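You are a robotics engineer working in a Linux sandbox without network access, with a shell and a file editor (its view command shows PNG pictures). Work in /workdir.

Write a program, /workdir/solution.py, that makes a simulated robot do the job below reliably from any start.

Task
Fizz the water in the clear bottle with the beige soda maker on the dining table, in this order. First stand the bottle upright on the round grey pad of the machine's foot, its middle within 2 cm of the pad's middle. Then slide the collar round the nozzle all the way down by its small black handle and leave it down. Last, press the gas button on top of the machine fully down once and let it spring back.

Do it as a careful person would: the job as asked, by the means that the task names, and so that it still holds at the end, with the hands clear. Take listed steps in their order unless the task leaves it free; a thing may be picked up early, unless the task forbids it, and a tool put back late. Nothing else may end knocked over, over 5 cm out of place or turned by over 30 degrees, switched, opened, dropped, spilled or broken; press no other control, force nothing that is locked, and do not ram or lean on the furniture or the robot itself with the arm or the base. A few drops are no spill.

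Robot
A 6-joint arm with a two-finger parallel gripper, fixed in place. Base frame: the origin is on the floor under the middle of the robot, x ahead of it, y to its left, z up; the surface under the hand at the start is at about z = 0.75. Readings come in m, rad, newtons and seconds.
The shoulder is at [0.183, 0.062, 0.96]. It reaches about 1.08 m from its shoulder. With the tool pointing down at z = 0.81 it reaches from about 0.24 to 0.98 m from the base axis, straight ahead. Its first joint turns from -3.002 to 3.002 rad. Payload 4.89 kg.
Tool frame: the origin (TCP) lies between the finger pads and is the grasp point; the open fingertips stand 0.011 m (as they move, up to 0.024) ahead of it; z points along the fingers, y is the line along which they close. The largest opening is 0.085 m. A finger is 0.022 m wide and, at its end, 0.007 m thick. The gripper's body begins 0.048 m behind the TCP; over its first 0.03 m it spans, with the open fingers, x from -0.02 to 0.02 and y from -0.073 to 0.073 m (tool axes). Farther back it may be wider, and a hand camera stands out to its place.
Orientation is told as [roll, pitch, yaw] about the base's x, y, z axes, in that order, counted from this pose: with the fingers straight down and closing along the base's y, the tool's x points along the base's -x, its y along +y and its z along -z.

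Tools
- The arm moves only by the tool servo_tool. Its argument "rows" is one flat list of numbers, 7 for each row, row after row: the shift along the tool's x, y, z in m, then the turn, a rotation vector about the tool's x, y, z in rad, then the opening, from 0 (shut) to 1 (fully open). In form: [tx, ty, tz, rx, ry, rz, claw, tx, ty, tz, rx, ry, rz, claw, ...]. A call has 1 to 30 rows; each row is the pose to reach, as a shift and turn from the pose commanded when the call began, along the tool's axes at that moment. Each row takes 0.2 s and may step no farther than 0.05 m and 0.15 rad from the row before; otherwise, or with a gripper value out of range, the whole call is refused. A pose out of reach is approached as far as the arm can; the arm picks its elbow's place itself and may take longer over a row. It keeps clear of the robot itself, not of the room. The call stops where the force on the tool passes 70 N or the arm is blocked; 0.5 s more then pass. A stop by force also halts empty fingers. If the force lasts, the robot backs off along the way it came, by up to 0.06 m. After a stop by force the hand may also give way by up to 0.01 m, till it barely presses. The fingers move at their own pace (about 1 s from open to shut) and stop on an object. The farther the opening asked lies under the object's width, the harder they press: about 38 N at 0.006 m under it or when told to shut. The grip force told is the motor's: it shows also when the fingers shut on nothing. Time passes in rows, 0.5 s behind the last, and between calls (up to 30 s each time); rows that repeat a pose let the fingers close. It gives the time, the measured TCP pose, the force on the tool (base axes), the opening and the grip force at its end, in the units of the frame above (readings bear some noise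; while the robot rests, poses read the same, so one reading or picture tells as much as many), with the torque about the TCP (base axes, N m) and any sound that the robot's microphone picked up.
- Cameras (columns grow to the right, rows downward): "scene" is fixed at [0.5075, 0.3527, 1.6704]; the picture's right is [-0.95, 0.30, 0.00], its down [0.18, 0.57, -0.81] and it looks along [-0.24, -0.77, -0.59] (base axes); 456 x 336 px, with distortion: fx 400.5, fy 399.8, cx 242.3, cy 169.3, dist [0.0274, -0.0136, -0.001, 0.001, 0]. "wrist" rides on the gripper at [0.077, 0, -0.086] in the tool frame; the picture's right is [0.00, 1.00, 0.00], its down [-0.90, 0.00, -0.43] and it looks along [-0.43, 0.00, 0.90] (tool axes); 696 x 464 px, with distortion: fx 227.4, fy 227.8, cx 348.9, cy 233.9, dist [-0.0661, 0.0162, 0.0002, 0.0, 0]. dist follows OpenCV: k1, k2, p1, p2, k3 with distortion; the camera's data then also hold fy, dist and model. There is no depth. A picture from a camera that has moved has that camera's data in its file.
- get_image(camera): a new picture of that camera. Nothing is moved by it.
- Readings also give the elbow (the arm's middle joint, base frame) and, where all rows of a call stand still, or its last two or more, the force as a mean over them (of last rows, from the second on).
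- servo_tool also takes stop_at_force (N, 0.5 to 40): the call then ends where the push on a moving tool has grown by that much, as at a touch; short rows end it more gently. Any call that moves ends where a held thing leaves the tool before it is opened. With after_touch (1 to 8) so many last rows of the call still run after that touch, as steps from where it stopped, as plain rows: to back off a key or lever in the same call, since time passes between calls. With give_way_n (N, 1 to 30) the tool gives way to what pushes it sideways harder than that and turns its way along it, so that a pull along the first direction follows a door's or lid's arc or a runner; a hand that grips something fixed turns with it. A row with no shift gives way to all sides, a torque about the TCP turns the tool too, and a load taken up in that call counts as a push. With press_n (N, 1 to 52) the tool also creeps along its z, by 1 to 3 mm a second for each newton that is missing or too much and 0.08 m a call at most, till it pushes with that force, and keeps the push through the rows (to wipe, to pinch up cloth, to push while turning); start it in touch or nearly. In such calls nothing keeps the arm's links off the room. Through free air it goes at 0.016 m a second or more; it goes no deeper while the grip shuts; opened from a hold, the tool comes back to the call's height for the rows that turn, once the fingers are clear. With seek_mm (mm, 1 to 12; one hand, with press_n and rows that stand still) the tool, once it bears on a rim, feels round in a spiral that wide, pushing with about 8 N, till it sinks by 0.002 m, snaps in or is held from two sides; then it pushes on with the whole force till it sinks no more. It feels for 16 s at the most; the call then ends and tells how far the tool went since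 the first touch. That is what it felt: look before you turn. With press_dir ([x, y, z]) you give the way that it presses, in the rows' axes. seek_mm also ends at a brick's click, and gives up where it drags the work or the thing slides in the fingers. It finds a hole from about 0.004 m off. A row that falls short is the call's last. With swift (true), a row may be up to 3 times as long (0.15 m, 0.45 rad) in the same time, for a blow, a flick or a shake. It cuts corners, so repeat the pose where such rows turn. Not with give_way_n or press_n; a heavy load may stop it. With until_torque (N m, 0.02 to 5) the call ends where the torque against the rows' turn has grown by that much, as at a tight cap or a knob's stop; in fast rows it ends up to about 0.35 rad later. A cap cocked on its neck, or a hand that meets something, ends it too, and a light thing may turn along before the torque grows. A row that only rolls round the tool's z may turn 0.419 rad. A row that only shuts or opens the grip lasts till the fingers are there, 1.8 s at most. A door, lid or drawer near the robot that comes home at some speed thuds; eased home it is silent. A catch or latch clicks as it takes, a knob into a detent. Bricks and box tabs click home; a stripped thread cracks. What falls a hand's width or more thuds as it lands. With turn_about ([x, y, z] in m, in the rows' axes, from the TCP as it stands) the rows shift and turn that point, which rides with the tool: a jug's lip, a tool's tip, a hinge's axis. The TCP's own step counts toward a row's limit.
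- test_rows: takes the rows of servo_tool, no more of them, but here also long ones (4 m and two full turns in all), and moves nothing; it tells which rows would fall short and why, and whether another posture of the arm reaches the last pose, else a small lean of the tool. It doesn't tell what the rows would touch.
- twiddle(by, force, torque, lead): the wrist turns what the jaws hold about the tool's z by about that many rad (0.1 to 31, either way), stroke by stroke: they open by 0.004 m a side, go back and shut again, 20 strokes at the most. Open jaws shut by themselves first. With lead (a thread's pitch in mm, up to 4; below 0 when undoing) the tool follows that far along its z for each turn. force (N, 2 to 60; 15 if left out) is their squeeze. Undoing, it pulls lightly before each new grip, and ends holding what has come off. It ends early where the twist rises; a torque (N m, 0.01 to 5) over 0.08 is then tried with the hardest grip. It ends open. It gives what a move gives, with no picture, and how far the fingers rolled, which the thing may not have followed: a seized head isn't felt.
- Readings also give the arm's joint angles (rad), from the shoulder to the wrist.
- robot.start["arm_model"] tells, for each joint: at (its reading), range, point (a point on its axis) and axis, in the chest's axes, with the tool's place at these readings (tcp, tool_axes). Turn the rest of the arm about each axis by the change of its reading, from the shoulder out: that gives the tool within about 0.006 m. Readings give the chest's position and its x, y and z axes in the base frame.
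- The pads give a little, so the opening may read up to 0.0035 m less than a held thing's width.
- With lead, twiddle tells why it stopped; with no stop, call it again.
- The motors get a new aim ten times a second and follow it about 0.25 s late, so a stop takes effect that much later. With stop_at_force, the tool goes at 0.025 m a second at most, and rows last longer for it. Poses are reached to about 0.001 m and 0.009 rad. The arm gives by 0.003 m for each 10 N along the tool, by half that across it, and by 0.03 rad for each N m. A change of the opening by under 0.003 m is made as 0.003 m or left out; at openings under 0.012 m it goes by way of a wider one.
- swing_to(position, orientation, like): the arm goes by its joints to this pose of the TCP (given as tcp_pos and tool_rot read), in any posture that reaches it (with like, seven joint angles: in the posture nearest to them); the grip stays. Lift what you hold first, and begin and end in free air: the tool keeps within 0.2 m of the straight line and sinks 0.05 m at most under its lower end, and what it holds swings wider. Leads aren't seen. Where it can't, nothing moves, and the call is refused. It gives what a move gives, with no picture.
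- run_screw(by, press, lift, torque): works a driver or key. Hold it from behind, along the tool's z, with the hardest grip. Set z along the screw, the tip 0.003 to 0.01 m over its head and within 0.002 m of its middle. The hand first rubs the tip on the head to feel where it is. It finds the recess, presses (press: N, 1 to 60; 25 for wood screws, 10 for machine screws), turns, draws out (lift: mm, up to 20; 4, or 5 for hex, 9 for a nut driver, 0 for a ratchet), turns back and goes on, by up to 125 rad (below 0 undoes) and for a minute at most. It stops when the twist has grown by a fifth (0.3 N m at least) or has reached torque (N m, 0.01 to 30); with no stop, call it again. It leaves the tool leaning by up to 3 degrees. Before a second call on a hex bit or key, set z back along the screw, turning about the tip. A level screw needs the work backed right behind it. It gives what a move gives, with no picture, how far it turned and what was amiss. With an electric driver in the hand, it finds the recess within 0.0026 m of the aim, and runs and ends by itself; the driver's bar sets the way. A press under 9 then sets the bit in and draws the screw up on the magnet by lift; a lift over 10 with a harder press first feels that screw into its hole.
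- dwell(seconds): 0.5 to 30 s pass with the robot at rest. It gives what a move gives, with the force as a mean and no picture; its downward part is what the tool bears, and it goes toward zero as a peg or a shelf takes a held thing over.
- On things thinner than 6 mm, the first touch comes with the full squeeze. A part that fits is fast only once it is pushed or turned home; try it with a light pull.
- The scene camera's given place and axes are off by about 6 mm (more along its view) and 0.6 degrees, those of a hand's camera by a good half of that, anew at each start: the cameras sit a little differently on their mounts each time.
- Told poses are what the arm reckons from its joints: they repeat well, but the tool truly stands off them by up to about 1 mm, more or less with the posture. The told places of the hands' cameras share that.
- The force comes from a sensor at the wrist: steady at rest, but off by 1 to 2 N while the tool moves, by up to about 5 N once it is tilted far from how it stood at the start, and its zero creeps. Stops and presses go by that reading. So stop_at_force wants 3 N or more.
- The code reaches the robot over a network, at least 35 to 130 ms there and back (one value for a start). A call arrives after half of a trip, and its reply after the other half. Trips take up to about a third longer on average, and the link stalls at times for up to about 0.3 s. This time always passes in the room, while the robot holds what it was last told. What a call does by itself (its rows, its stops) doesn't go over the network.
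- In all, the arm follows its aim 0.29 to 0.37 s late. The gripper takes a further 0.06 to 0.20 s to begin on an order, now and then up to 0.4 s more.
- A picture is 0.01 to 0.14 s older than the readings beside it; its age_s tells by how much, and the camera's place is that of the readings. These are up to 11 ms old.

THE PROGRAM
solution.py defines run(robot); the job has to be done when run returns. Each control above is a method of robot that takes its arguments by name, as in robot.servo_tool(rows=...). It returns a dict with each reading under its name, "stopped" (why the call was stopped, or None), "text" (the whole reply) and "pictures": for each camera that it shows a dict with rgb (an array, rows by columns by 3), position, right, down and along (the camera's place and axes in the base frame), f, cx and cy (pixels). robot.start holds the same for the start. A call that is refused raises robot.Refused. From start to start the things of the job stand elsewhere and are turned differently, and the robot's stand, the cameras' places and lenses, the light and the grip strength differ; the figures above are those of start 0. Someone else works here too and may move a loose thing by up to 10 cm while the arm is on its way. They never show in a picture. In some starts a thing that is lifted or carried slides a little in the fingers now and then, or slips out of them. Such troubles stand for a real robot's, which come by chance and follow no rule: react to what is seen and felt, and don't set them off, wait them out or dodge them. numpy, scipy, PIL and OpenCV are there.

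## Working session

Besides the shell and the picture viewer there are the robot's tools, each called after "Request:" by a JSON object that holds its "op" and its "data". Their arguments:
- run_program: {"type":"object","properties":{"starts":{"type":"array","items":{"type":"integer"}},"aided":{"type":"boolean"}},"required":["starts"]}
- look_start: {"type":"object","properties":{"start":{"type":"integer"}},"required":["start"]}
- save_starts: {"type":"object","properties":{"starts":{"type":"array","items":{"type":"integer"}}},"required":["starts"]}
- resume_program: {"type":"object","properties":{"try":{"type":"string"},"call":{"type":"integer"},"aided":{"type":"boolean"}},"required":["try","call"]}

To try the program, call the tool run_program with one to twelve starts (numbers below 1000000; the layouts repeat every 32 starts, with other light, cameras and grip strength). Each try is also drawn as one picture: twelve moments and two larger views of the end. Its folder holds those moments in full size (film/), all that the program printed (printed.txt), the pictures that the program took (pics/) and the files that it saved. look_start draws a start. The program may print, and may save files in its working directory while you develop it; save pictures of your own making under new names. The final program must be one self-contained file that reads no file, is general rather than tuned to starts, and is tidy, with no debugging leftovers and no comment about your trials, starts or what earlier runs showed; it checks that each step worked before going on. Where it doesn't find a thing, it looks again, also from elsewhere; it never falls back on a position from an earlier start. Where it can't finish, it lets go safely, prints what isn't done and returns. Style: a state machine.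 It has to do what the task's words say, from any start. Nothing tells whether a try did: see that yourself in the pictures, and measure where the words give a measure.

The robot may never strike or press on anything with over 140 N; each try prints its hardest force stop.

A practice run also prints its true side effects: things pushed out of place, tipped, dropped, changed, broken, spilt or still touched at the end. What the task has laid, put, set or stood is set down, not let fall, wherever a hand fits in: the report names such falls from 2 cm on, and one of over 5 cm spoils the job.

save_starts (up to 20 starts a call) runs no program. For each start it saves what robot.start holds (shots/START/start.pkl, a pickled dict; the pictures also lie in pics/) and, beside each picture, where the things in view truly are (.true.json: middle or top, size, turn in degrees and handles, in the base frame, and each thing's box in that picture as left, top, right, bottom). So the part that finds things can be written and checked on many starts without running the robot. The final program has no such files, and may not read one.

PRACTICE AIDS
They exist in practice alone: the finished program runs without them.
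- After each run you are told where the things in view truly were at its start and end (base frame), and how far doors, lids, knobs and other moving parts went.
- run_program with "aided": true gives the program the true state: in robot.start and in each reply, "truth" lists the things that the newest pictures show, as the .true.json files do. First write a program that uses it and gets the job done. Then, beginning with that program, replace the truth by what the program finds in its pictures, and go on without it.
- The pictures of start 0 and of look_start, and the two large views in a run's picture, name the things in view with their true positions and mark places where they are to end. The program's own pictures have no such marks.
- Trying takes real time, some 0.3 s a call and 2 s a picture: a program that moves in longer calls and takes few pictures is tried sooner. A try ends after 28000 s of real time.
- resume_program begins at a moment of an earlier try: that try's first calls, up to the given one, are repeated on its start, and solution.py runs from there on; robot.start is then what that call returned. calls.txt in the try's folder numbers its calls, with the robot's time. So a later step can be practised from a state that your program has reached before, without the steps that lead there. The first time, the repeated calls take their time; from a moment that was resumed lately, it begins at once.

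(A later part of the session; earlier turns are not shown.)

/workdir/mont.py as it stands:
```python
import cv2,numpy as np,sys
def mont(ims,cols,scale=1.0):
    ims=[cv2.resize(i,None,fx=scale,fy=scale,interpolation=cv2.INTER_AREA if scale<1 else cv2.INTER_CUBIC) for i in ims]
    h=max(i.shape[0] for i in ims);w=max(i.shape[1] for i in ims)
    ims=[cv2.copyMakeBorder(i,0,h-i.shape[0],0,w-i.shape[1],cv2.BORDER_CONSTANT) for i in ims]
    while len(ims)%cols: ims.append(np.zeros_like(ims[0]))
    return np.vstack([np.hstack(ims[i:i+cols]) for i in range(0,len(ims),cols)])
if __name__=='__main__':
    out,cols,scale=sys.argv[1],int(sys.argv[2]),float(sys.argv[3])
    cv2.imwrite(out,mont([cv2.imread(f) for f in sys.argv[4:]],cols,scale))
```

View /workdir/v/a.png

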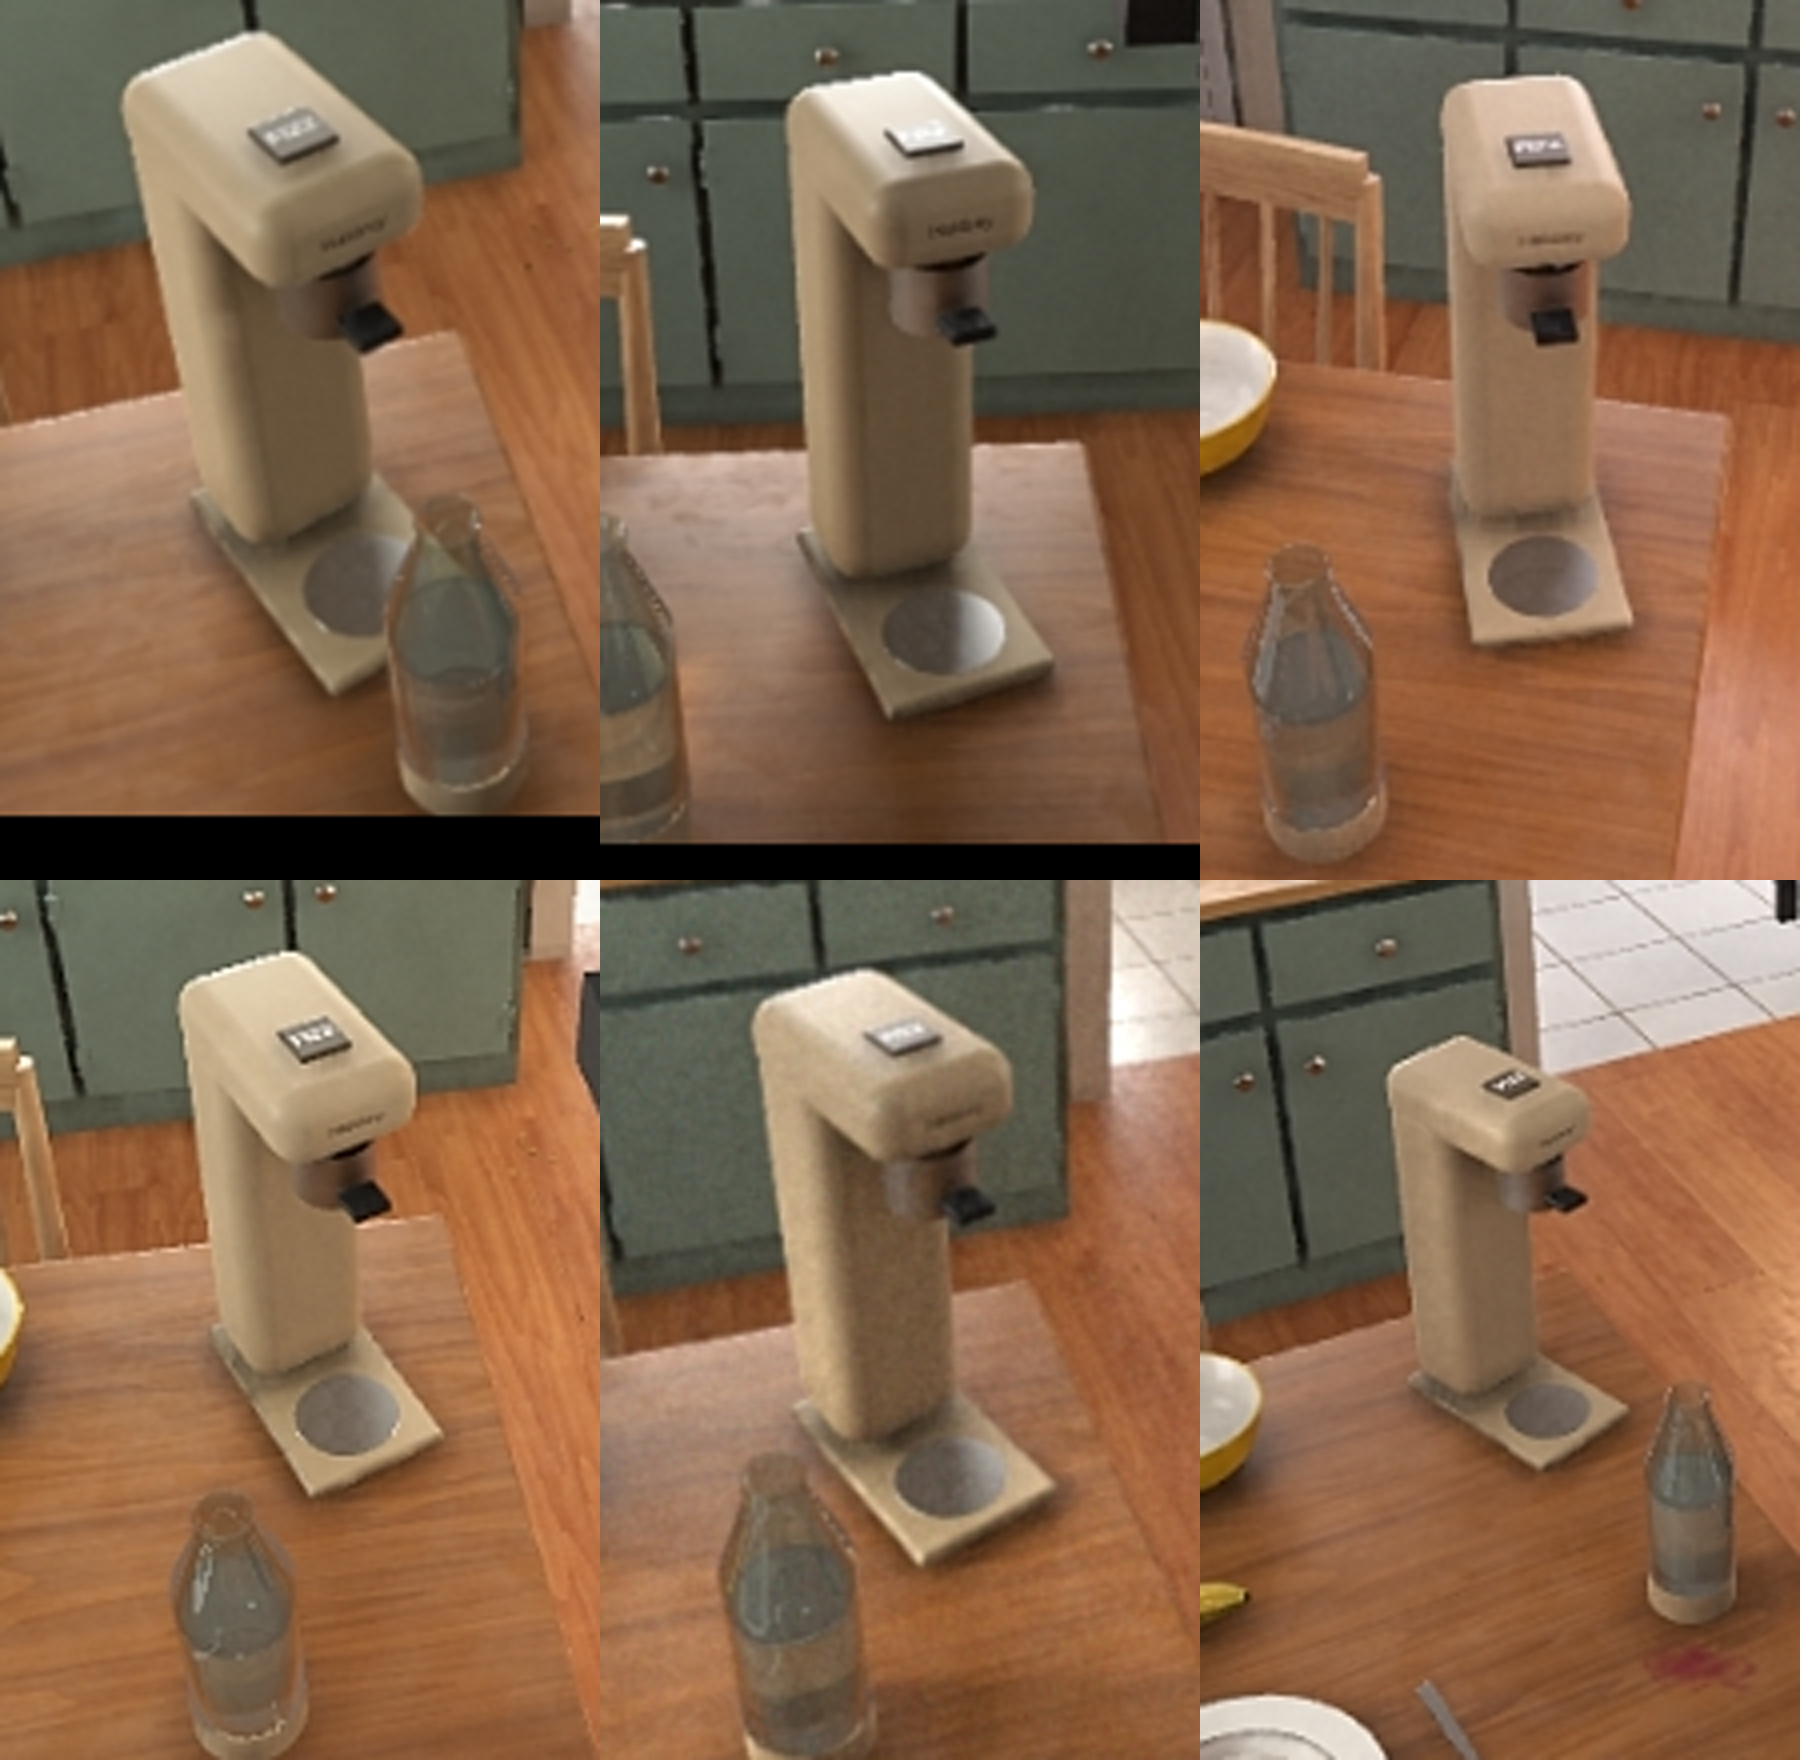

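```bash
cd /workdir; cat > lib.py <<'E'
import numpy as np, cv2, pickle
from scipy.spatial.transform import Rotation as Rot
R0=np.diag([-1.,1.,-1.])
def rpy2R(r): return Rot.from_euler('xyz',r).as_matrix()@R0
def R2rpy(R): return Rot.from_matrix(R@R0).as_euler('xyz')
def aim(az,dip,roll=0.):
    """tool z toward azimuth az, dip below level; camera below/behind"""
    return rpy2R([0,-(np.pi/2-dip),az])@Rot.from_rotvec([0,0,roll]).as_matrix()
class Arm:
    def __init__(s,robot):
        s.r=robot; s.last=robot.start; s.sync(); s.claw=1.0
    def sync(s):
        s.p=np.array(s.last['tcp_pos']); s.R=rpy2R(s.last['tool_rot'])
    def move(s,p=None,R=None,claw=None,step=0.04,turn=0.13,hold=0,**kw):
        p=s.p if p is None else np.array(p,float); R=s.R if R is None else R
        if claw is not None: s.claw=claw
        while True:
            d=s.R.T@(p-s.p); w=Rot.from_matrix(s.R.T@R).as_rotvec()
            n=max(1,int(np.ceil(max(np.linalg.norm(d)/step,np.linalg.norm(w)/turn))))
            m=min(n,30-hold)
            rows=[list(d*k/n)+list(w*k/n)+[s.claw] for k in range(1,m+1)]
            if m==n: rows+=[rows[-1]]*hold
            s.last=s.r.servo_tool(rows=[float(v) for r in rows for v in r],**kw)
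            if s.last['stopped']:
                s.sync(); return s.last
            s.p=s.p+s.R@d*m/n; s.R=s.R@Rot.from_rotvec(w*m/n).as_matrix()
            if m==n: return s.last
    def err(s):
        return np.round(np.array(s.last['tcp_pos'])-s.p,4), np.round(Rot.from_matrix(rpy2R(s.last['tool_rot'])@s.R.T).as_rotvec(),4)
def truth(r):
    t=r['truth']
    if isinstance(t,dict): t=t.get('things',t)
    return {x['name']:x for x in t}
E
cat > exp1.py <<'E'
def run(robot):
    T=truth(robot.start); print(T)
    a=Arm(robot)
    b=np.array(T['soda bottle']['centre']); pad=np.array(T['soda maker foot']['top'])
    az=np.radians(-70); f=np.array([np.cos(az),np.sin(az),0])
    shots=[]
    def snap(tag,cams=('wrist',)):
        for c in cams:
            r=robot.get_image(camera=c)
            shots.append((tag,c,r['pictures'][c],{k:v for k,v in r.items() if k!='pictures'}))
        print(tag,a.err(),a.last['joint angles'],a.last['stopped'])
    r=a.move([0.45,-0.15,1.25],aim(az,np.radians(60))); print(r['text'], list(r['pictures']), list(r))
    snap('high',('wrist','scene'))
    a.move([pad[0]-0.16*f[0],pad[1]-0.16*f[1],1.15],aim(az,np.radians(30))); snap('front',('wrist','scene'))
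    a.move([pad[0]-0.10*f[0],pad[1]-0.10*f[1],1.08],aim(az,np.radians(25))); snap('frontnear',('wrist','scene'))
    a.move([pad[0]-0.16*f[0],pad[1]-0.16*f[1],1.15],aim(az,np.radians(30)))
    az2=np.radians(-10); f2=np.array([np.cos(az2),np.sin(az2),0])
    a.move([pad[0]-0.16*f[0],pad[1]-0.16*f[1],1.15],aim(az2,np.radians(40)))
    a.move([pad[0]-0.12*f2[0],pad[1]-0.12*f2[1],1.10],aim(az2,np.radians(35))); snap('side',('wrist','scene'))
    a.move([pad[0]-0.16*f[0],pad[1]-0.16*f[1],1.15],aim(az2,np.radians(40)))
    az3=np.radians(-30); f3=np.array([np.cos(az3),np.sin(az3),0])
    a.move([b[0]-0.14*f3[0],b[1]-0.14*f3[1],1.02],aim(az3,np.radians(35))); snap('bottle',('wrist','scene'))
    a.move([b[0]-0.06*f3[0],b[1]-0.06*f3[1],1.0],aim(az3,np.radians(25))); snap('bottle2',('wrist','scene'))
    pickle.dump(shots,open('shots.pkl','wb'))
E
cat lib.py exp1.py > solution.py
```

```text
(no output)
```

Request:
{"op": "run_program", "data": {"starts": [15], "aided": true}}

```text
start 15: the program ran to its end; ended at 16 s after 21 calls; force stops 0; side effects: soda collar was not taken as far as it goes; picture: runs/003_start15/film.png
truly, at the start (base frame, m): soda bottle middle [0.759, -0.276, 0.866], turned 167.0 degrees; soda maker foot top [0.532, -0.421, 0.764], turned -160.0 degrees; bottle collar middle [0.53, -0.414, 1.047], slid to 0.0 (shut 0.0, open 0.05); gas button middle [0.54, -0.442, 1.138], slid to -0.0 (shut 0.0, open 0.003)
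truly, at the end (base frame, m): soda bottle middle [0.759, -0.276, 0.866], turned 167.0 degrees; soda maker foot top [0.532, -0.421, 0.764], turned -160.0 degrees; bottle collar middle [0.53, -0.414, 1.047], slid to 0.0 (shut 0.0, open 0.05); gas button middle [0.54, -0.442, 1.138], slid to -0.0 (shut 0.0, open 0.003); soda maker middle [0.548, -0.465, 0.942], turned -160.0 degrees; banana middle [0.956, -0.305, 0.768]; dinner plate middle [0.95, -0.07, 0.762], turned 0.0 degrees; cereal bowl middle [0.88, -0.53, 0.788], turned 0.0 degrees
truly, parts that move: bottle collar slides from 0 (shut) to 50 (open) mm: 0 at the start, 0 to 0 on the way, 0 at the end; gas button slides from 0 (shut) to 3 (open) mm: -0 at the start, -0 to -0 on the way, -0 at the end
{'soda bottle': {'name': 'soda bottle', 'centre': [0.759, -0.276, 0.866], 'size': [0.08, 0.077, 0.232], 'yaw': 167.0, 'tilt': 0, 'foot_top_z': [0.75, 0.982]}, 'soda maker foot': {'name': 'soda maker foot', 'top': [0.532, -0.421, 0.764], 'size': [0.024, 0.024], 'yaw': -160.0}, 'bottle collar': {'name': 'bottle collar', 'centre': [0.53, -0.414, 1.047], 'handles': [[0.516, -0.376, 1.04]], 'moves': 'slides', 'axis': [0.0, 0.0, -1.0], 'now': 0.0, 'shut_open': [0.0, 0.05]}, 'gas button': {'name': 'gas button', 'centre': [0.54, -0.442, 1.138], 'handles': [[0.54, -0.442, 1.141]], 'moves': 'slides', 'axis': [0.0, 0.0, -1.0], 'now': -0.0, 'shut_open': [0.0, 0.003]}}
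clock: 2.9
tcp_pos: [0.4499, -0.1496, 1.2504]
tool_rot: [0.003, -0.524, -1.225]
ft_force: [-0.7, 0.4, 1.2]
torque: [0.0, -0.1, 0.11]
grip_width: 0.0853
gripper_force: 0.0
joint angles: [-0.496, -0.374, 0.0, 1.778, 1.815, 1.908, 0.658]
elbow: [-0.073, 0.0799, 1.356]
joints allow a turn about the tool's z of: [2.269, -3.665]
chest position: [0.0001, -0.0, 0.96]
chest axes: [[1.0, 0.0, 0.0001], [0.0, 1.0, 0.0], [-0.0001, 0.0, 1.0]] [] ['stopped', 'text', 'clock', 'tcp_pos', 'tool_rot', 'ft_force', 'torque', 'grip_width', 'gripper_force', 'joint angles', 'elbow', "joints allow a turn about the tool's z of", 'chest position', 'chest axes', 'truth', 'pictures']
high (array([-0.0001,  0.0004,  0.0004]), array([ 0.0005, -0.0026, -0.0018])) [-0.496, -0.374, 0.0, 1.778, 1.815, 1.908, 0.658] None
front (array([0.0003, 0.    , 0.    ]), array([0.0006, 0.0018, 0.0011])) [-0.599, -0.176, 0.0, 2.248, 3.021, 2.103, 0.346] None
frontnear (array([-0.0001, -0.0001, -0.0001]), array([ 0.0024, -0.0023, -0.0029])) [-0.681, 0.103, 0.0, 2.292, 3.464, 2.056, 0.253] None
side (array([-0.0001, -0.    , -0.0001]), array([ 0.0019, -0.0024,  0.0028])) [-1.506, -0.168, 0.0, 2.194, 2.353, 0.648, -1.169] None
bottle (array([0.0009, 0.0004, 0.0003]), array([ 0.001 , -0.0006, -0.0018])) [-0.579, 0.208, 0.0, 2.231, 3.396, 1.525, -0.03] None
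bottle2 (array([0.0007, 0.    , 0.0002]), array([ 0.0015,  0.0008, -0.0016])) [-0.572, 0.48, 0.0, 2.066, 3.681, 1.527, -0.019] None
```

```bash
cd /workdir; ls runs/003_start15 runs/003_start15/pics; cat runs/003_start15/calls.txt | cut -c1-150 | head -8; python3 -c "
import pickle,cv2
from mont import mont
S=pickle.load(open('runs/003_start15/shots.pkl','rb'))
cv2.imwrite('v/a.png',mont([s[2]['rgb'][:,:,::-1] for s in S if s[1]=='wrist'],3,0.95))
cv2.imwrite('v/b.png',mont([s[2]['rgb'][:,:,::-1] for s in S if s[1]=='scene'],3,1.2))
"
```

```text
runs/003_start15:
calls.txt
film
film.png
pics
printed.txt
shots.pkl
solution.py

runs/003_start15/pics:
000_scene.json
000_scene.png
000_wrist.json
000_wrist.png
002_wrist.json
002_wrist.png
003_scene.json
003_scene.png
005_wrist.json
005_wrist.png
006_scene.json
006_scene.png
008_wrist.json
008_wrist.png
009_scene.json
009_scene.png
014_wrist.json
014_wrist.png
015_scene.json
015_scene.png
018_wrist.json
018_wrist.png
019_scene.json
019_scene.png
021_wrist.json
021_wrist.png
022_scene.json
022_scene.png
1 2.9 s servo_tool
2 3.0 s get_image
3 3.0 s get_image
4 4.7 s servo_tool
5 4.7 s get_image
6 4.7 s get_image
7 6.0 s servo_tool
8 6.0 s get_image
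```

View /workdir/v/a.png

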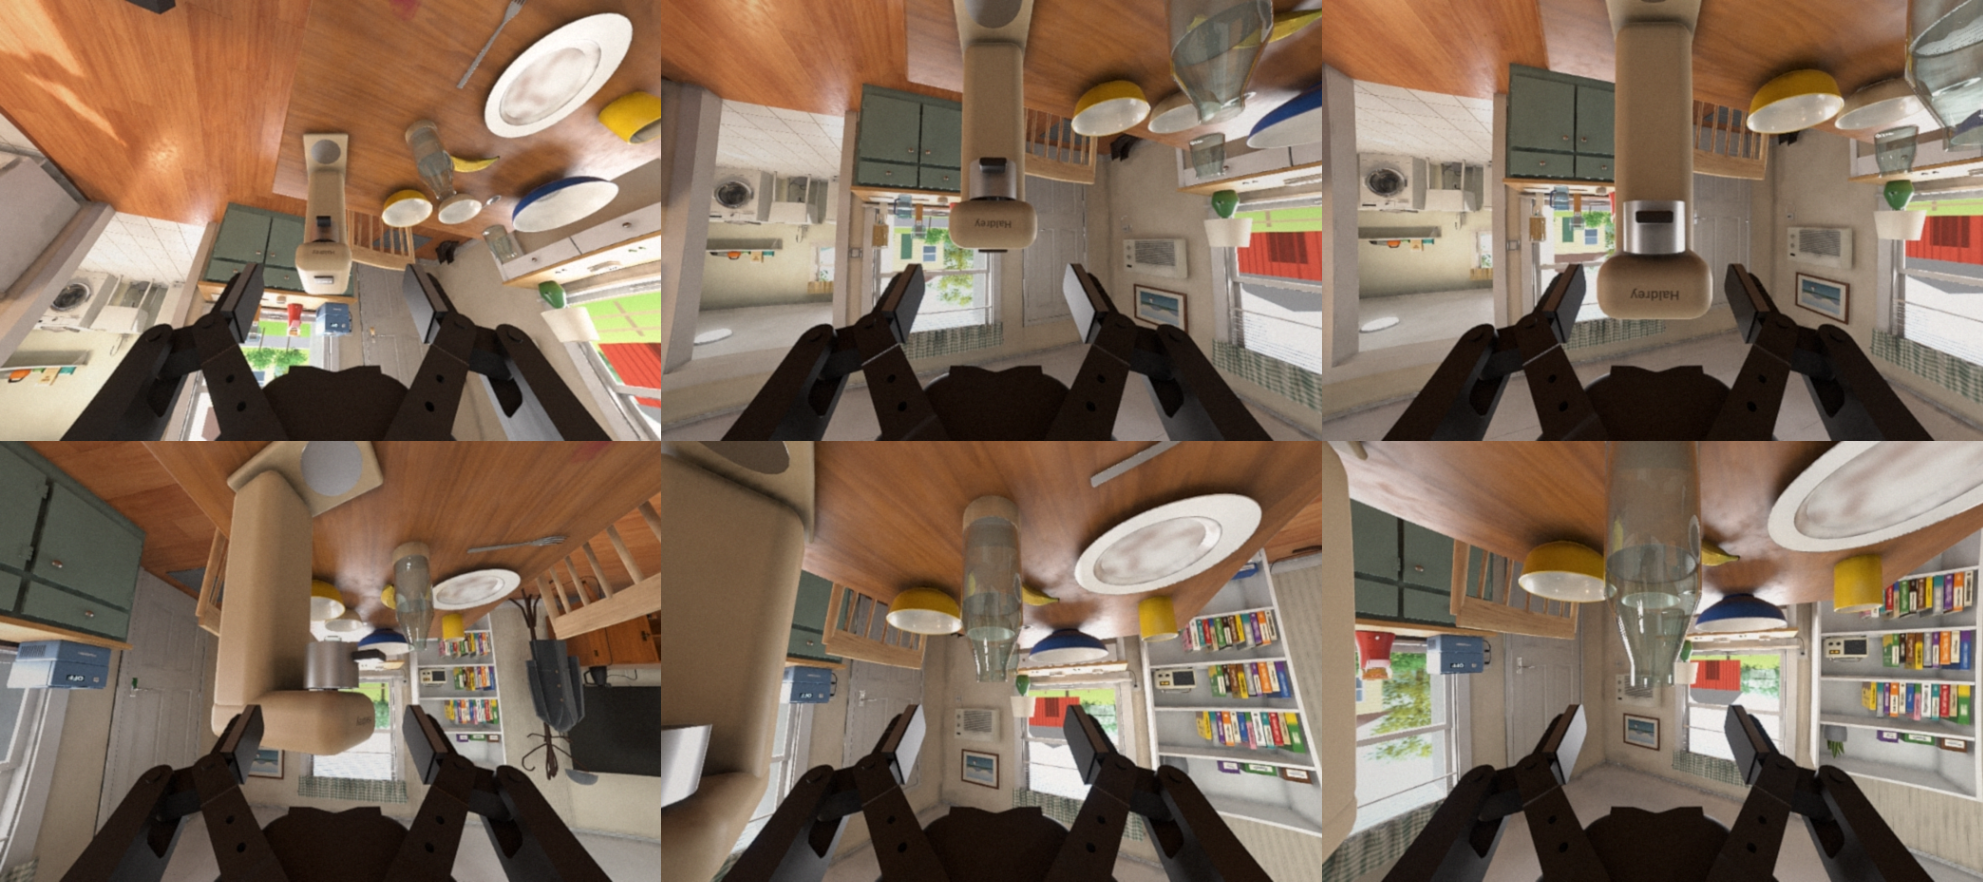

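View /workdir/v/b.png

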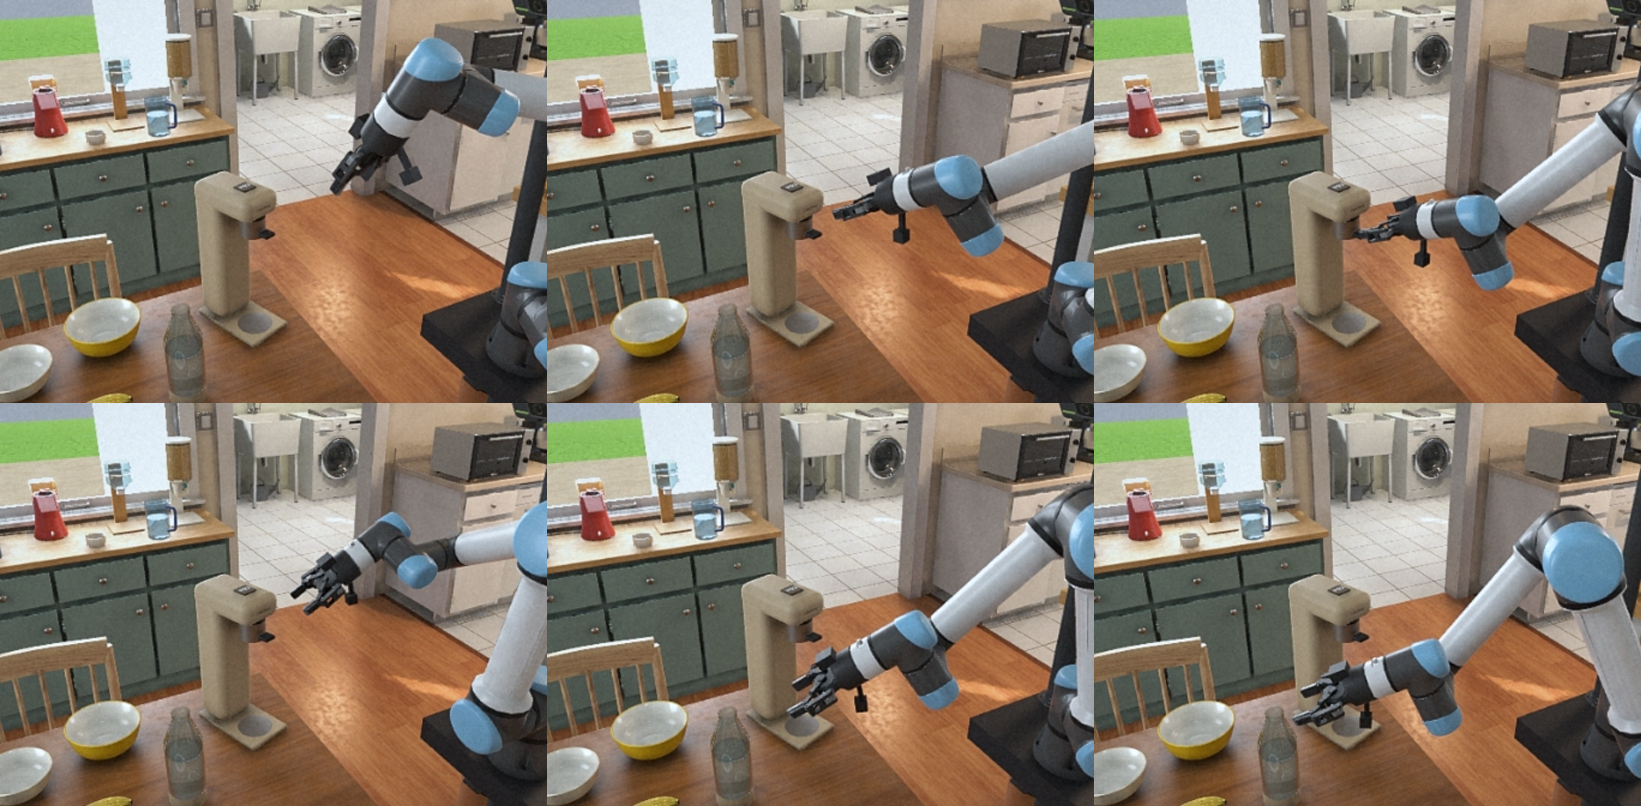

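```bash
cd /workdir; cat > vis.py <<'E'
import numpy as np,cv2,pickle,json
from mont import mont
def proj(c,P):
    P=np.asarray(P,float); d=P-np.array(c['position'])
    z=d@np.array(c['along']); x=d@np.array(c['right'])/z; y=d@np.array(c['down'])/z
    k1,k2,p1,p2,k3=c['dist']; r2=x*x+y*y; g=1+k1*r2+k2*r2*r2+k3*r2**3
    u=x*g+2*p1*x*y+p2*(r2+2*x*x); v=y*g+p1*(r2+2*y*y)+2*p2*x*y
    return np.stack([c['f']*u+c['cx'],c['fy']*v+c['cy']],-1)
def ortho(c,o,eu,ev,ur,vr,res=0.0005,grid=0.02,gain=1.0):
    u=np.arange(ur[0],ur[1],res); v=np.arange(vr[1],vr[0],-res)
    P=np.array(o)+u[None,:,None]*np.array(eu)+v[:,None,None]*np.array(ev)
    q=proj(c,P).astype(np.float32)
    im=cv2.remap(np.ascontiguousarray(c['rgb'][:,:,::-1]),q[...,0],q[...,1],cv2.INTER_CUBIC)
    im=np.clip(im*gain,0,255).astype(np.uint8)
    if grid:
        ov=im.copy()
        for g in np.arange(np.ceil(ur[0]/grid)*grid,ur[1],grid):
            x=int(round((g-ur[0])/res)); cv2.line(ov,(x,0),(x,im.shape[0]),(255,255,0),1); cv2.putText(im,'%d'%round(g*1000),(x+1,10),0,0.35,(0,255,255),1);cv2.putText(ov,'%d'%round(g*1000),(x+1,10),0,0.35,(0,255,255),1)
        for g in np.arange(np.ceil(vr[0]/grid)*grid,vr[1],grid):
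            y=int(round((vr[1]-g)/res)); cv2.line(ov,(0,y),(im.shape[1],y),(255,255,0),1); cv2.putText(im,'%d'%round(g*1000),(1,y-1),0,0.35,(0,255,255),1);cv2.putText(ov,'%d'%round(g*1000),(1,y-1),0,0.35,(0,255,255),1)
        im=cv2.addWeighted(im,0.75,ov,0.25,0)
    return im
E
python3 -c "
from vis import *
S={(s[0],s[1]):s[2] for s in pickle.load(open('runs/003_start15/shots.pkl','rb'))}
b=np.array([0.759,-0.276,0.75]);ims=[]
for t in ['bottle','bottle2']:
    c=S[t,'wrist']; d=b-c['position']; d[2]=0; d/=np.linalg.norm(d); print(c['position'])
    ims.append(ortho(c,b,[d[1],-d[0],0],[0,0,1],(-.06,.06),(-0.03,0.26),res=0.0003,grid=0.01,gain=1.5))
pad=np.array([0.532,-0.421,0.75]); F=np.array([np.cos(np.radians(110)),np.sin(np.radians(110)),0]); L=np.array([-F[1],F[0],0])
c=S['side','wrist']; print((c['position']-pad)@F,(c['position']-pad)@L,c['position'])
ims.append(ortho(c,pad,-F,[0,0,1],(-.09,.09),(0.2,0.42),res=0.0003,grid=0.01,gain=1.3))
c=S['frontnear','wrist']; print((c['position']-pad)@F,(c['position']-pad)@L,c['position'])
ims.append(ortho(c,pad,L,[0,0,1],(-.07,.07),(0.2,0.42),res=0.0003,grid=0.01,gain=1.3))
cv2.imwrite('v/a.png',np.hstack([cv2.copyMakeBorder(i,0,ims[0].shape[0]-i.shape[0],0,4,0) for i in ims]))
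"
```

```text
[ 0.5397 -0.1486  1.0071]
[ 0.6129 -0.1907  0.9674]
0.11636358062025695 0.20304651463453635 [ 0.3014 -0.3811  1.0863]
0.20988999634317762 -0.00019858262988333973 [ 0.4604 -0.2237  1.0476]
```

View /workdir/v/a.png

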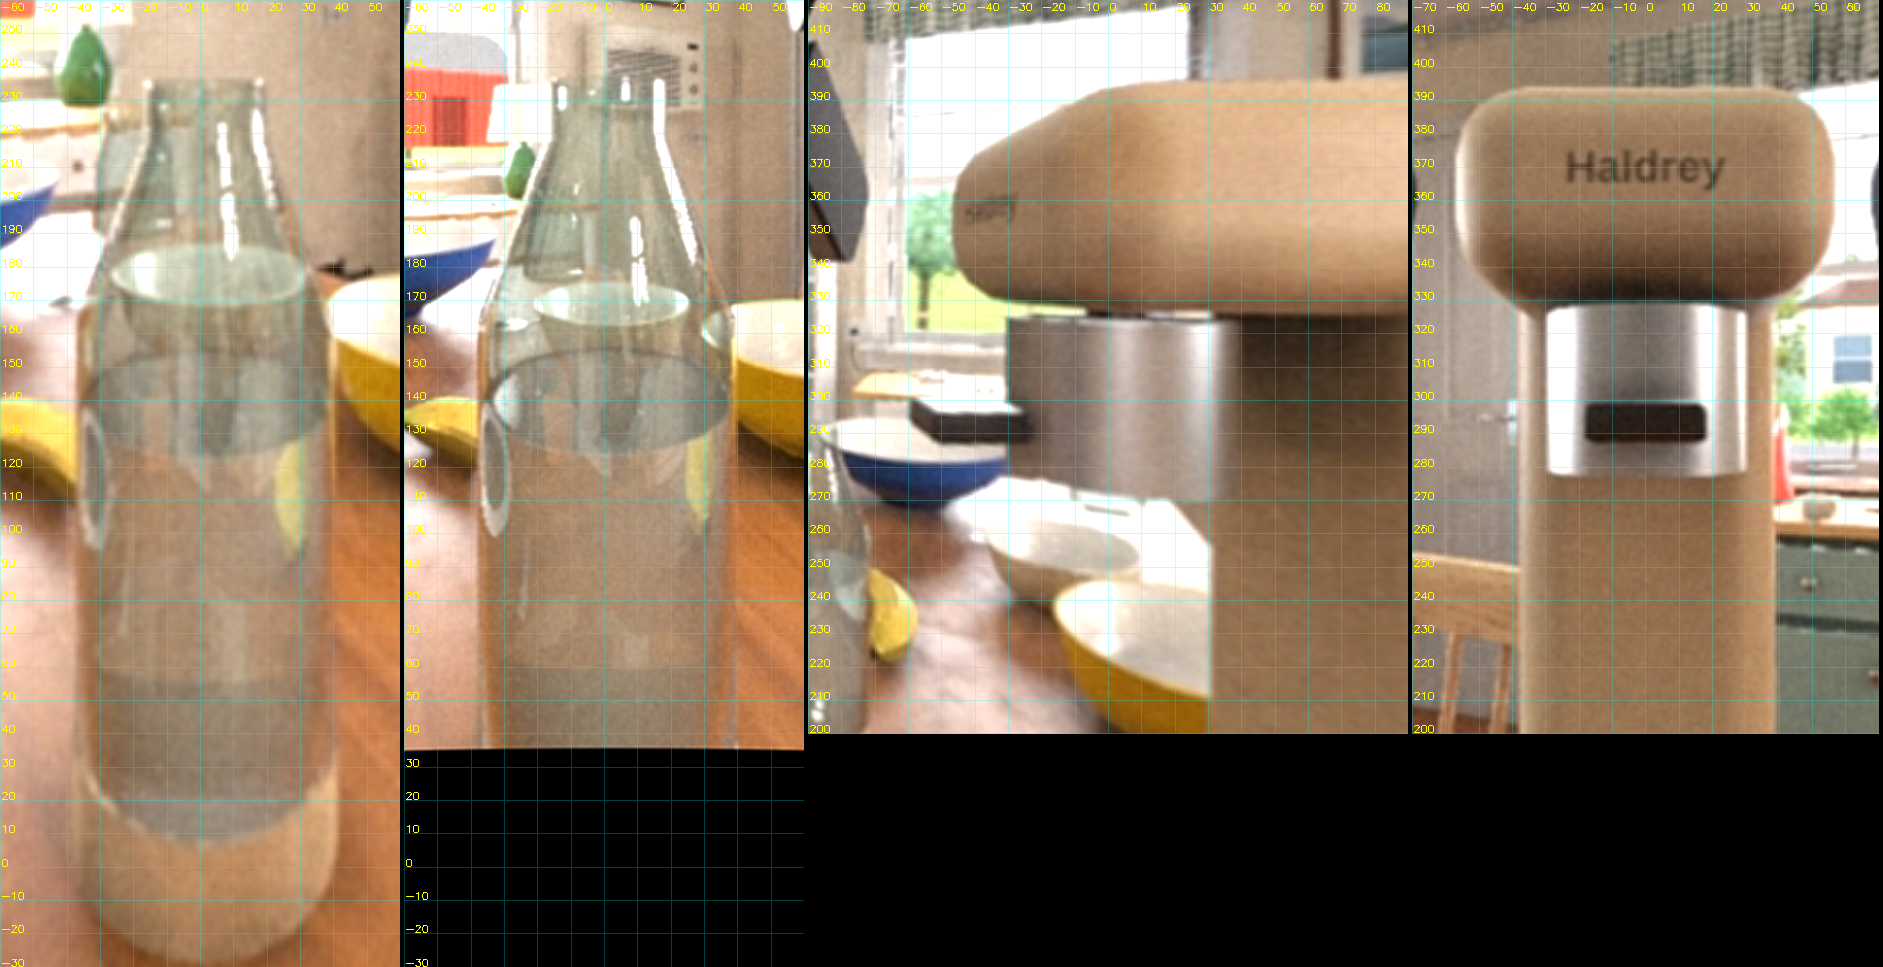

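```bash
cd /workdir; python3 -c "
from vis import *
ims=[]
for s in [2,6,17]:
    d=pickle.load(open(f'shots/{s}/start.pkl','rb')); c=d['pictures']['scene']; print(c['position']-d['tcp_pos'])
    ims.append(ortho(c,d['tcp_pos'],[-1,0,0],[0,0,1],(-.11,.12),(-0.04,0.24),res=0.0005,grid=0.02,gain=1.5))
cv2.imwrite('v/a.png',np.hstack(ims))
"
```

```text
[0.1299 0.4823 0.2718]
[0.2093 0.4875 0.2093]
[0.2959 0.4189 0.2604]
```

View /workdir/v/a.png

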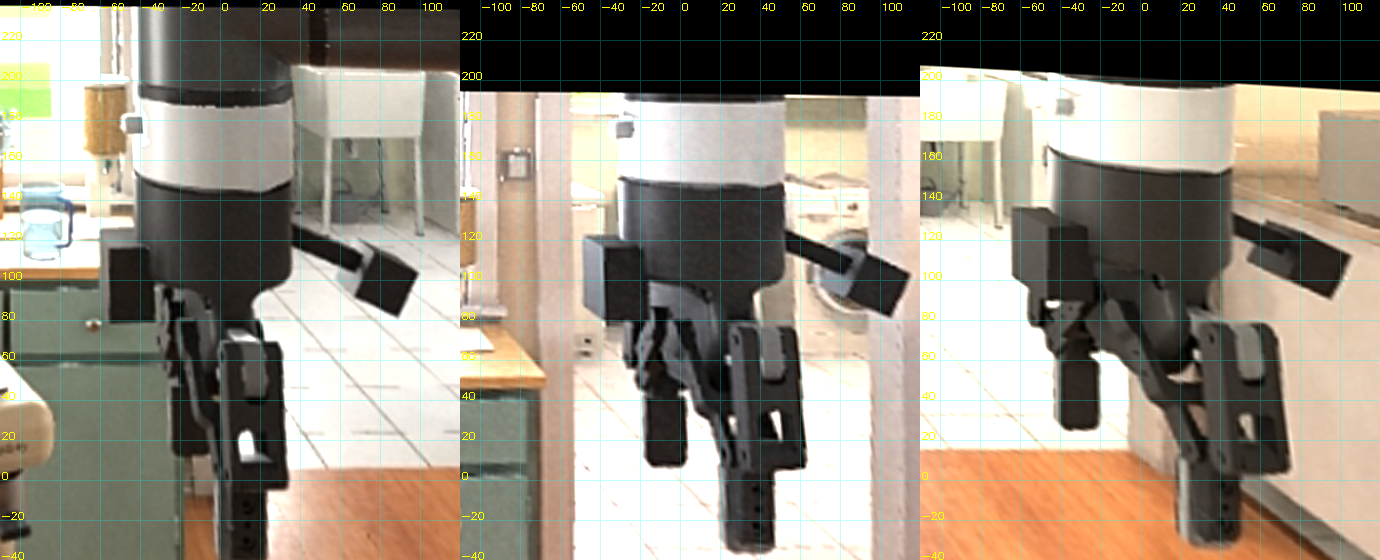

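```bash
cd /workdir; cat > kin.py <<'E'
from lib import *
class Kin:
    def __init__(s,start):
        m=start['arm_model']; s.m=m; s.at=np.array(m['at']); s.pt=np.array(m['point']); s.ax=np.array(m['axis'])
        s.o=np.array(start['chest position']); s.tcp=np.array(m['tcp']); s.T=np.array(m['tool_axes']).T; s.rng=np.array(m['range'])
    def fk(s,q):
        R=np.eye(3); t=np.zeros(3); P=[];A=[]
        for i in range(7):
            P.append(R@s.pt[i]+t+s.o); A.append(R@s.ax[i])
            r=Rot.from_rotvec(s.ax[i]*(q[i]-s.at[i])).as_matrix()
            t=t+R@(s.pt[i]-r@s.pt[i]); R=R@r
        return R@s.tcp+t+s.o,R@s.T,np.array(P),np.array(A)
    def ik(s,p,R,q):
        q=np.array(q,float)
        for it in range(60):
            p1,R1,P,A=s.fk(q); e=np.r_[p-p1,Rot.from_matrix(R@R1.T).as_rotvec()]
            if np.abs(e).max()<1e-4: return q
            J=np.vstack([np.cross(A,p1-P).T,A.T]); dq=J.T@np.linalg.solve(J@J.T+1e-4*np.eye(6),e)
            q+=dq*min(1,0.3/np.abs(dq).max())
        return None
E
python3 -c "
from kin import *
np.set_printoptions(precision=2,suppress=True,linewidth=200)
d=pickle.load(open('shots/15/start.pkl','rb')); K=Kin(d)
print(K.fk([-0.572, 0.48, 0.0, 2.066, 3.681, 1.527, -0.019])[0])
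for b in [(0.36,-0.13),(0.4,-0.227),(0.43,-0.195),(0.56,-0.07),(0.5,0.03),(0.76,-0.276),(0.432,-0.371)]:
  for az in [-30,-50,-70,-90]:
    out=[]
    for back in [0,0.13]:
        f=np.array([np.cos(np.radians(az)),np.sin(np.radians(az)),0])
        q=K.ik(np.r_[b,0.88]-back*f,aim(np.radians(az),np.radians(18)),[-0.572, 0.48, 0.0, 2.066, 3.681, 1.527, -0.019])
        if q is None: out.append('none'); continue
        P=K.fk(q)[2]; out.append(str(q[[0,1,3,4,5,6]])+' w1 '+str(P[4]))
    print(b,az,*out,sep=' | ')
"
```

```text
[ 0.71 -0.25  1.  ]
(0.36, -0.13) | -30 | none | none
(0.36, -0.13) | -50 | [-0.71  1.5   2.87  5.63  1.73  0.05] w1 [ 0.11 -0.03  0.86] | [0.15 1.64 2.92 5.57 2.52 0.47] w1 [0.1  0.01 0.87]
(0.36, -0.13) | -70 | [-0.23  0.96  2.73  4.72  2.49  0.44] w1 [ 0.2  -0.03  0.87] | [0.36 0.43 2.81 3.22 2.83 1.59] w1 [0.19 0.05 0.96]
(0.36, -0.13) | -90 | [-0.12  0.6   2.66  3.6   2.81  1.21] w1 [ 0.25 -0.02  0.92] | [0.29 0.25 2.43 1.95 2.72 2.34] w1 [0.33 0.09 1.02]
(0.4, -0.227) | -30 | [-1.51  1.35  2.87  5.26  0.65 -0.44] w1 [ 0.07 -0.07  0.87] | none
(0.4, -0.227) | -50 | [-1.    1.11  2.77  5.14  1.45 -0.04] w1 [ 0.13 -0.09  0.86] | none
(0.4, -0.227) | -70 | [-0.58  0.89  2.63  4.7   2.18  0.23] w1 [ 0.22 -0.1   0.86] | [-0.11  0.93  2.74  4.6   2.59  0.56] w1 [ 0.2  -0.01  0.87]
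(0.4, -0.227) | -90 | [-0.4   0.76  2.5   4.13  2.64  0.64] w1 [ 0.29 -0.09  0.88] | [-0.    0.45  2.55  3.01  2.83  1.56] w1 [0.3  0.01 0.95]
(0.43, -0.195) | -30 | [-1.23  1.21  2.82  5.2   0.91 -0.26] w1 [ 0.1  -0.09  0.86] | none
(0.43, -0.195) | -50 | [-0.73  1.    2.71  4.96  1.71  0.04] w1 [ 0.17 -0.09  0.86] | [-0.46  1.49  2.87  5.6   1.96  0.13] w1 [ 0.11 -0.02  0.86]
(0.43, -0.195) | -70 | [-0.4   0.84  2.56  4.53  2.34  0.32] w1 [ 0.26 -0.08  0.86] | [0.04 0.79 2.67 4.22 2.7  0.77] w1 [0.24 0.01 0.89]
(0.43, -0.195) | -90 | [-0.27  0.71  2.45  3.85  2.73  0.83] w1 [ 0.32 -0.07  0.89] | [0.08 0.4  2.43 2.58 2.82 1.83] w1 [0.34 0.03 0.98]
(0.56, -0.07) | -30 | [-0.31  0.84  2.5   4.58  1.78  0.07] w1 [ 0.29 -0.07  0.86] | [-0.13  1.02  2.73  4.98  1.94  0.13] w1 [ 0.2  -0.01  0.86]
(0.56, -0.07) | -50 | [-0.08  0.8   2.35  4.29  2.32  0.3 ] w1 [ 0.36 -0.02  0.86] | [0.25 0.77 2.49 4.19 2.6  0.57] w1 [0.3  0.07 0.87]
(0.56, -0.07) | -70 | [0.03 0.75 2.23 3.74 2.7  0.75] w1 [0.41 0.02 0.89] | [0.33 0.56 2.28 2.91 2.83 1.49] w1 [0.38 0.12 0.95]
(0.56, -0.07) | -90 | [0.05 0.57 2.1  2.5  2.82 1.74] w1 [0.47 0.03 0.97] | [0.29 0.57 1.85 1.7  2.72 2.34] w1 [0.52 0.15 1.02]
(0.5, 0.03) | -30 | [0.05 0.86 2.57 4.63 2.11 0.2 ] w1 [0.27 0.02 0.86] | [0.45 0.93 2.7  4.68 2.47 0.43] w1 [0.2  0.07 0.87]
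(0.5, 0.03) | -50 | [0.23 0.77 2.43 4.15 2.59 0.55] w1 [0.32 0.07 0.87] | [0.6  0.57 2.52 3.38 2.81 1.27] w1 [0.26 0.15 0.93]
(0.5, 0.03) | -70 | [0.29 0.57 2.34 3.1  2.82 1.37] w1 [0.36 0.1  0.94] | [0.58 0.43 2.15 1.97 2.75 2.22] w1 [0.38 0.22 1.01]
(0.5, 0.03) | -90 | [0.27 0.47 2.06 1.85 2.73 2.3 ] w1 [0.46 0.12 1.02] | [0.5  0.59 1.76 1.38 2.56 2.62] w1 [0.51 0.25 1.04]
(0.76, -0.276) | -30 | [-0.57  0.9   1.86  4.02  1.53 -0.01] w1 [ 0.47 -0.25  0.86] | [-0.58  0.82  2.23  4.31  1.51 -0.02] w1 [ 0.35 -0.18  0.86]
(0.76, -0.276) | -50 | [-0.42  0.93  1.76  3.92  2.    0.15] w1 [ 0.53 -0.2   0.86] | [-0.29  0.85  2.05  4.1   2.12  0.2 ] w1 [ 0.46 -0.11  0.86]
(0.76, -0.276) | -70 | [-0.31  0.98  1.6   3.66  2.42  0.38] w1 [ 0.6  -0.17  0.87] | [-0.13  0.9   1.78  3.63  2.58  0.54] w1 [ 0.56 -0.06  0.87]
(0.76, -0.276) | -90 | [-0.26  0.99  1.44  3.1   2.74  0.87] w1 [ 0.65 -0.15  0.89] | [-0.07  0.9   1.51  2.63  2.82  1.34] w1 [ 0.65 -0.04  0.93]
(0.432, -0.371) | -30 | [-1.43  0.82  2.53  4.43  0.73 -0.37] w1 [ 0.1  -0.23  0.87] | [-2.    1.18  3.01  4.48  0.33 -1.27] w1 [ 0.04 -0.05  0.93]
(0.432, -0.371) | -50 | [-1.18  0.84  2.52  4.6   1.28 -0.1 ] w1 [ 0.15 -0.21  0.86] | [-1.51  1.39  2.86  5.44  0.97 -0.22] w1 [ 0.07 -0.07  0.86]
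(0.432, -0.371) | -70 | [-0.9   0.82  2.42  4.48  1.88  0.1 ] w1 [ 0.23 -0.21  0.86] | [-0.69  0.91  2.65  4.77  2.07  0.18] w1 [ 0.2  -0.11  0.86]
(0.432, -0.371) | -90 | [-0.71  0.8   2.28  4.18  2.38  0.35] w1 [ 0.32 -0.21  0.87] | [-0.4   0.75  2.41  4.03  2.64  0.63] w1 [ 0.32 -0.1   0.88]
```

```bash
cd /workdir; python3 -c "
from kin import *
np.set_printoptions(precision=2,suppress=True,linewidth=200)
d=pickle.load(open('shots/15/start.pkl','rb')); K=Kin(d)
for dip in [18,22]:
 print('dip',dip)
 for y in [0.03,-0.05,-0.12,-0.18,-0.24,-0.3]:
  row=[]
  for x in [0.34,0.38,0.42,0.5,0.6,0.7,0.85]:
    ok=[];q0=[-0.572, 0.48, 0.0, 2.066, 3.681, 1.527, -0.019]
    for az in range(-10,-141,-10):
        R=aim(np.radians(az),np.radians(dip)); good=True
        q=K.ik(np.r_[x,y,0.88],R,q0)
        if q is None: continue
        q0=q
        q2=K.ik(np.r_[x,y,0.88]-0.085*R[:,2],R,q)
        if q2 is None: continue
        if all(k[4]<4.62 and k[3]<2.76 and abs(k[6])<2.9 for k in (q,q2)): ok.append(az)
    row.append('%12s'%(f'{max(ok)}..{min(ok)}' if ok else '-'))
  print('%5.2f'%y,*row)
"
```

```text
dip 18
 0.03    -70..-120    -50..-120    -50..-120    -40..-120    -20..-130    -10..-120     -10..-90
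-0.05    -80..-130    -70..-130    -60..-130    -50..-140    -30..-140    -10..-130    -10..-100
-0.12    -80..-140    -80..-140    -70..-140    -50..-140    -30..-140    -10..-130    -10..-100
-0.18            -            -    -70..-140    -60..-140    -10..-140    -10..-130    -10..-100
-0.24            -    -80..-140    -70..-140    -60..-140    -10..-140    -10..-130    -10..-110
-0.30    -90..-140    -80..-140    -80..-140    -10..-140    -10..-140    -10..-130    -10..-110
dip 22
 0.03    -70..-130    -50..-130    -50..-130    -30..-130    -10..-140    -10..-120     -10..-90
-0.05    -80..-140    -70..-140    -60..-140    -40..-140    -10..-140    -10..-130    -10..-100
-0.12    -90..-140    -80..-140    -70..-140    -50..-140    -10..-140    -10..-130    -10..-100
-0.18            -            -    -70..-140    -50..-140    -10..-140    -10..-130    -10..-100
-0.24            -    -80..-140    -70..-140    -50..-140    -10..-140    -10..-130    -10..-110
-0.30    -90..-140    -80..-140    -70..-140    -10..-140    -10..-140    -10..-130    -10..-110
```

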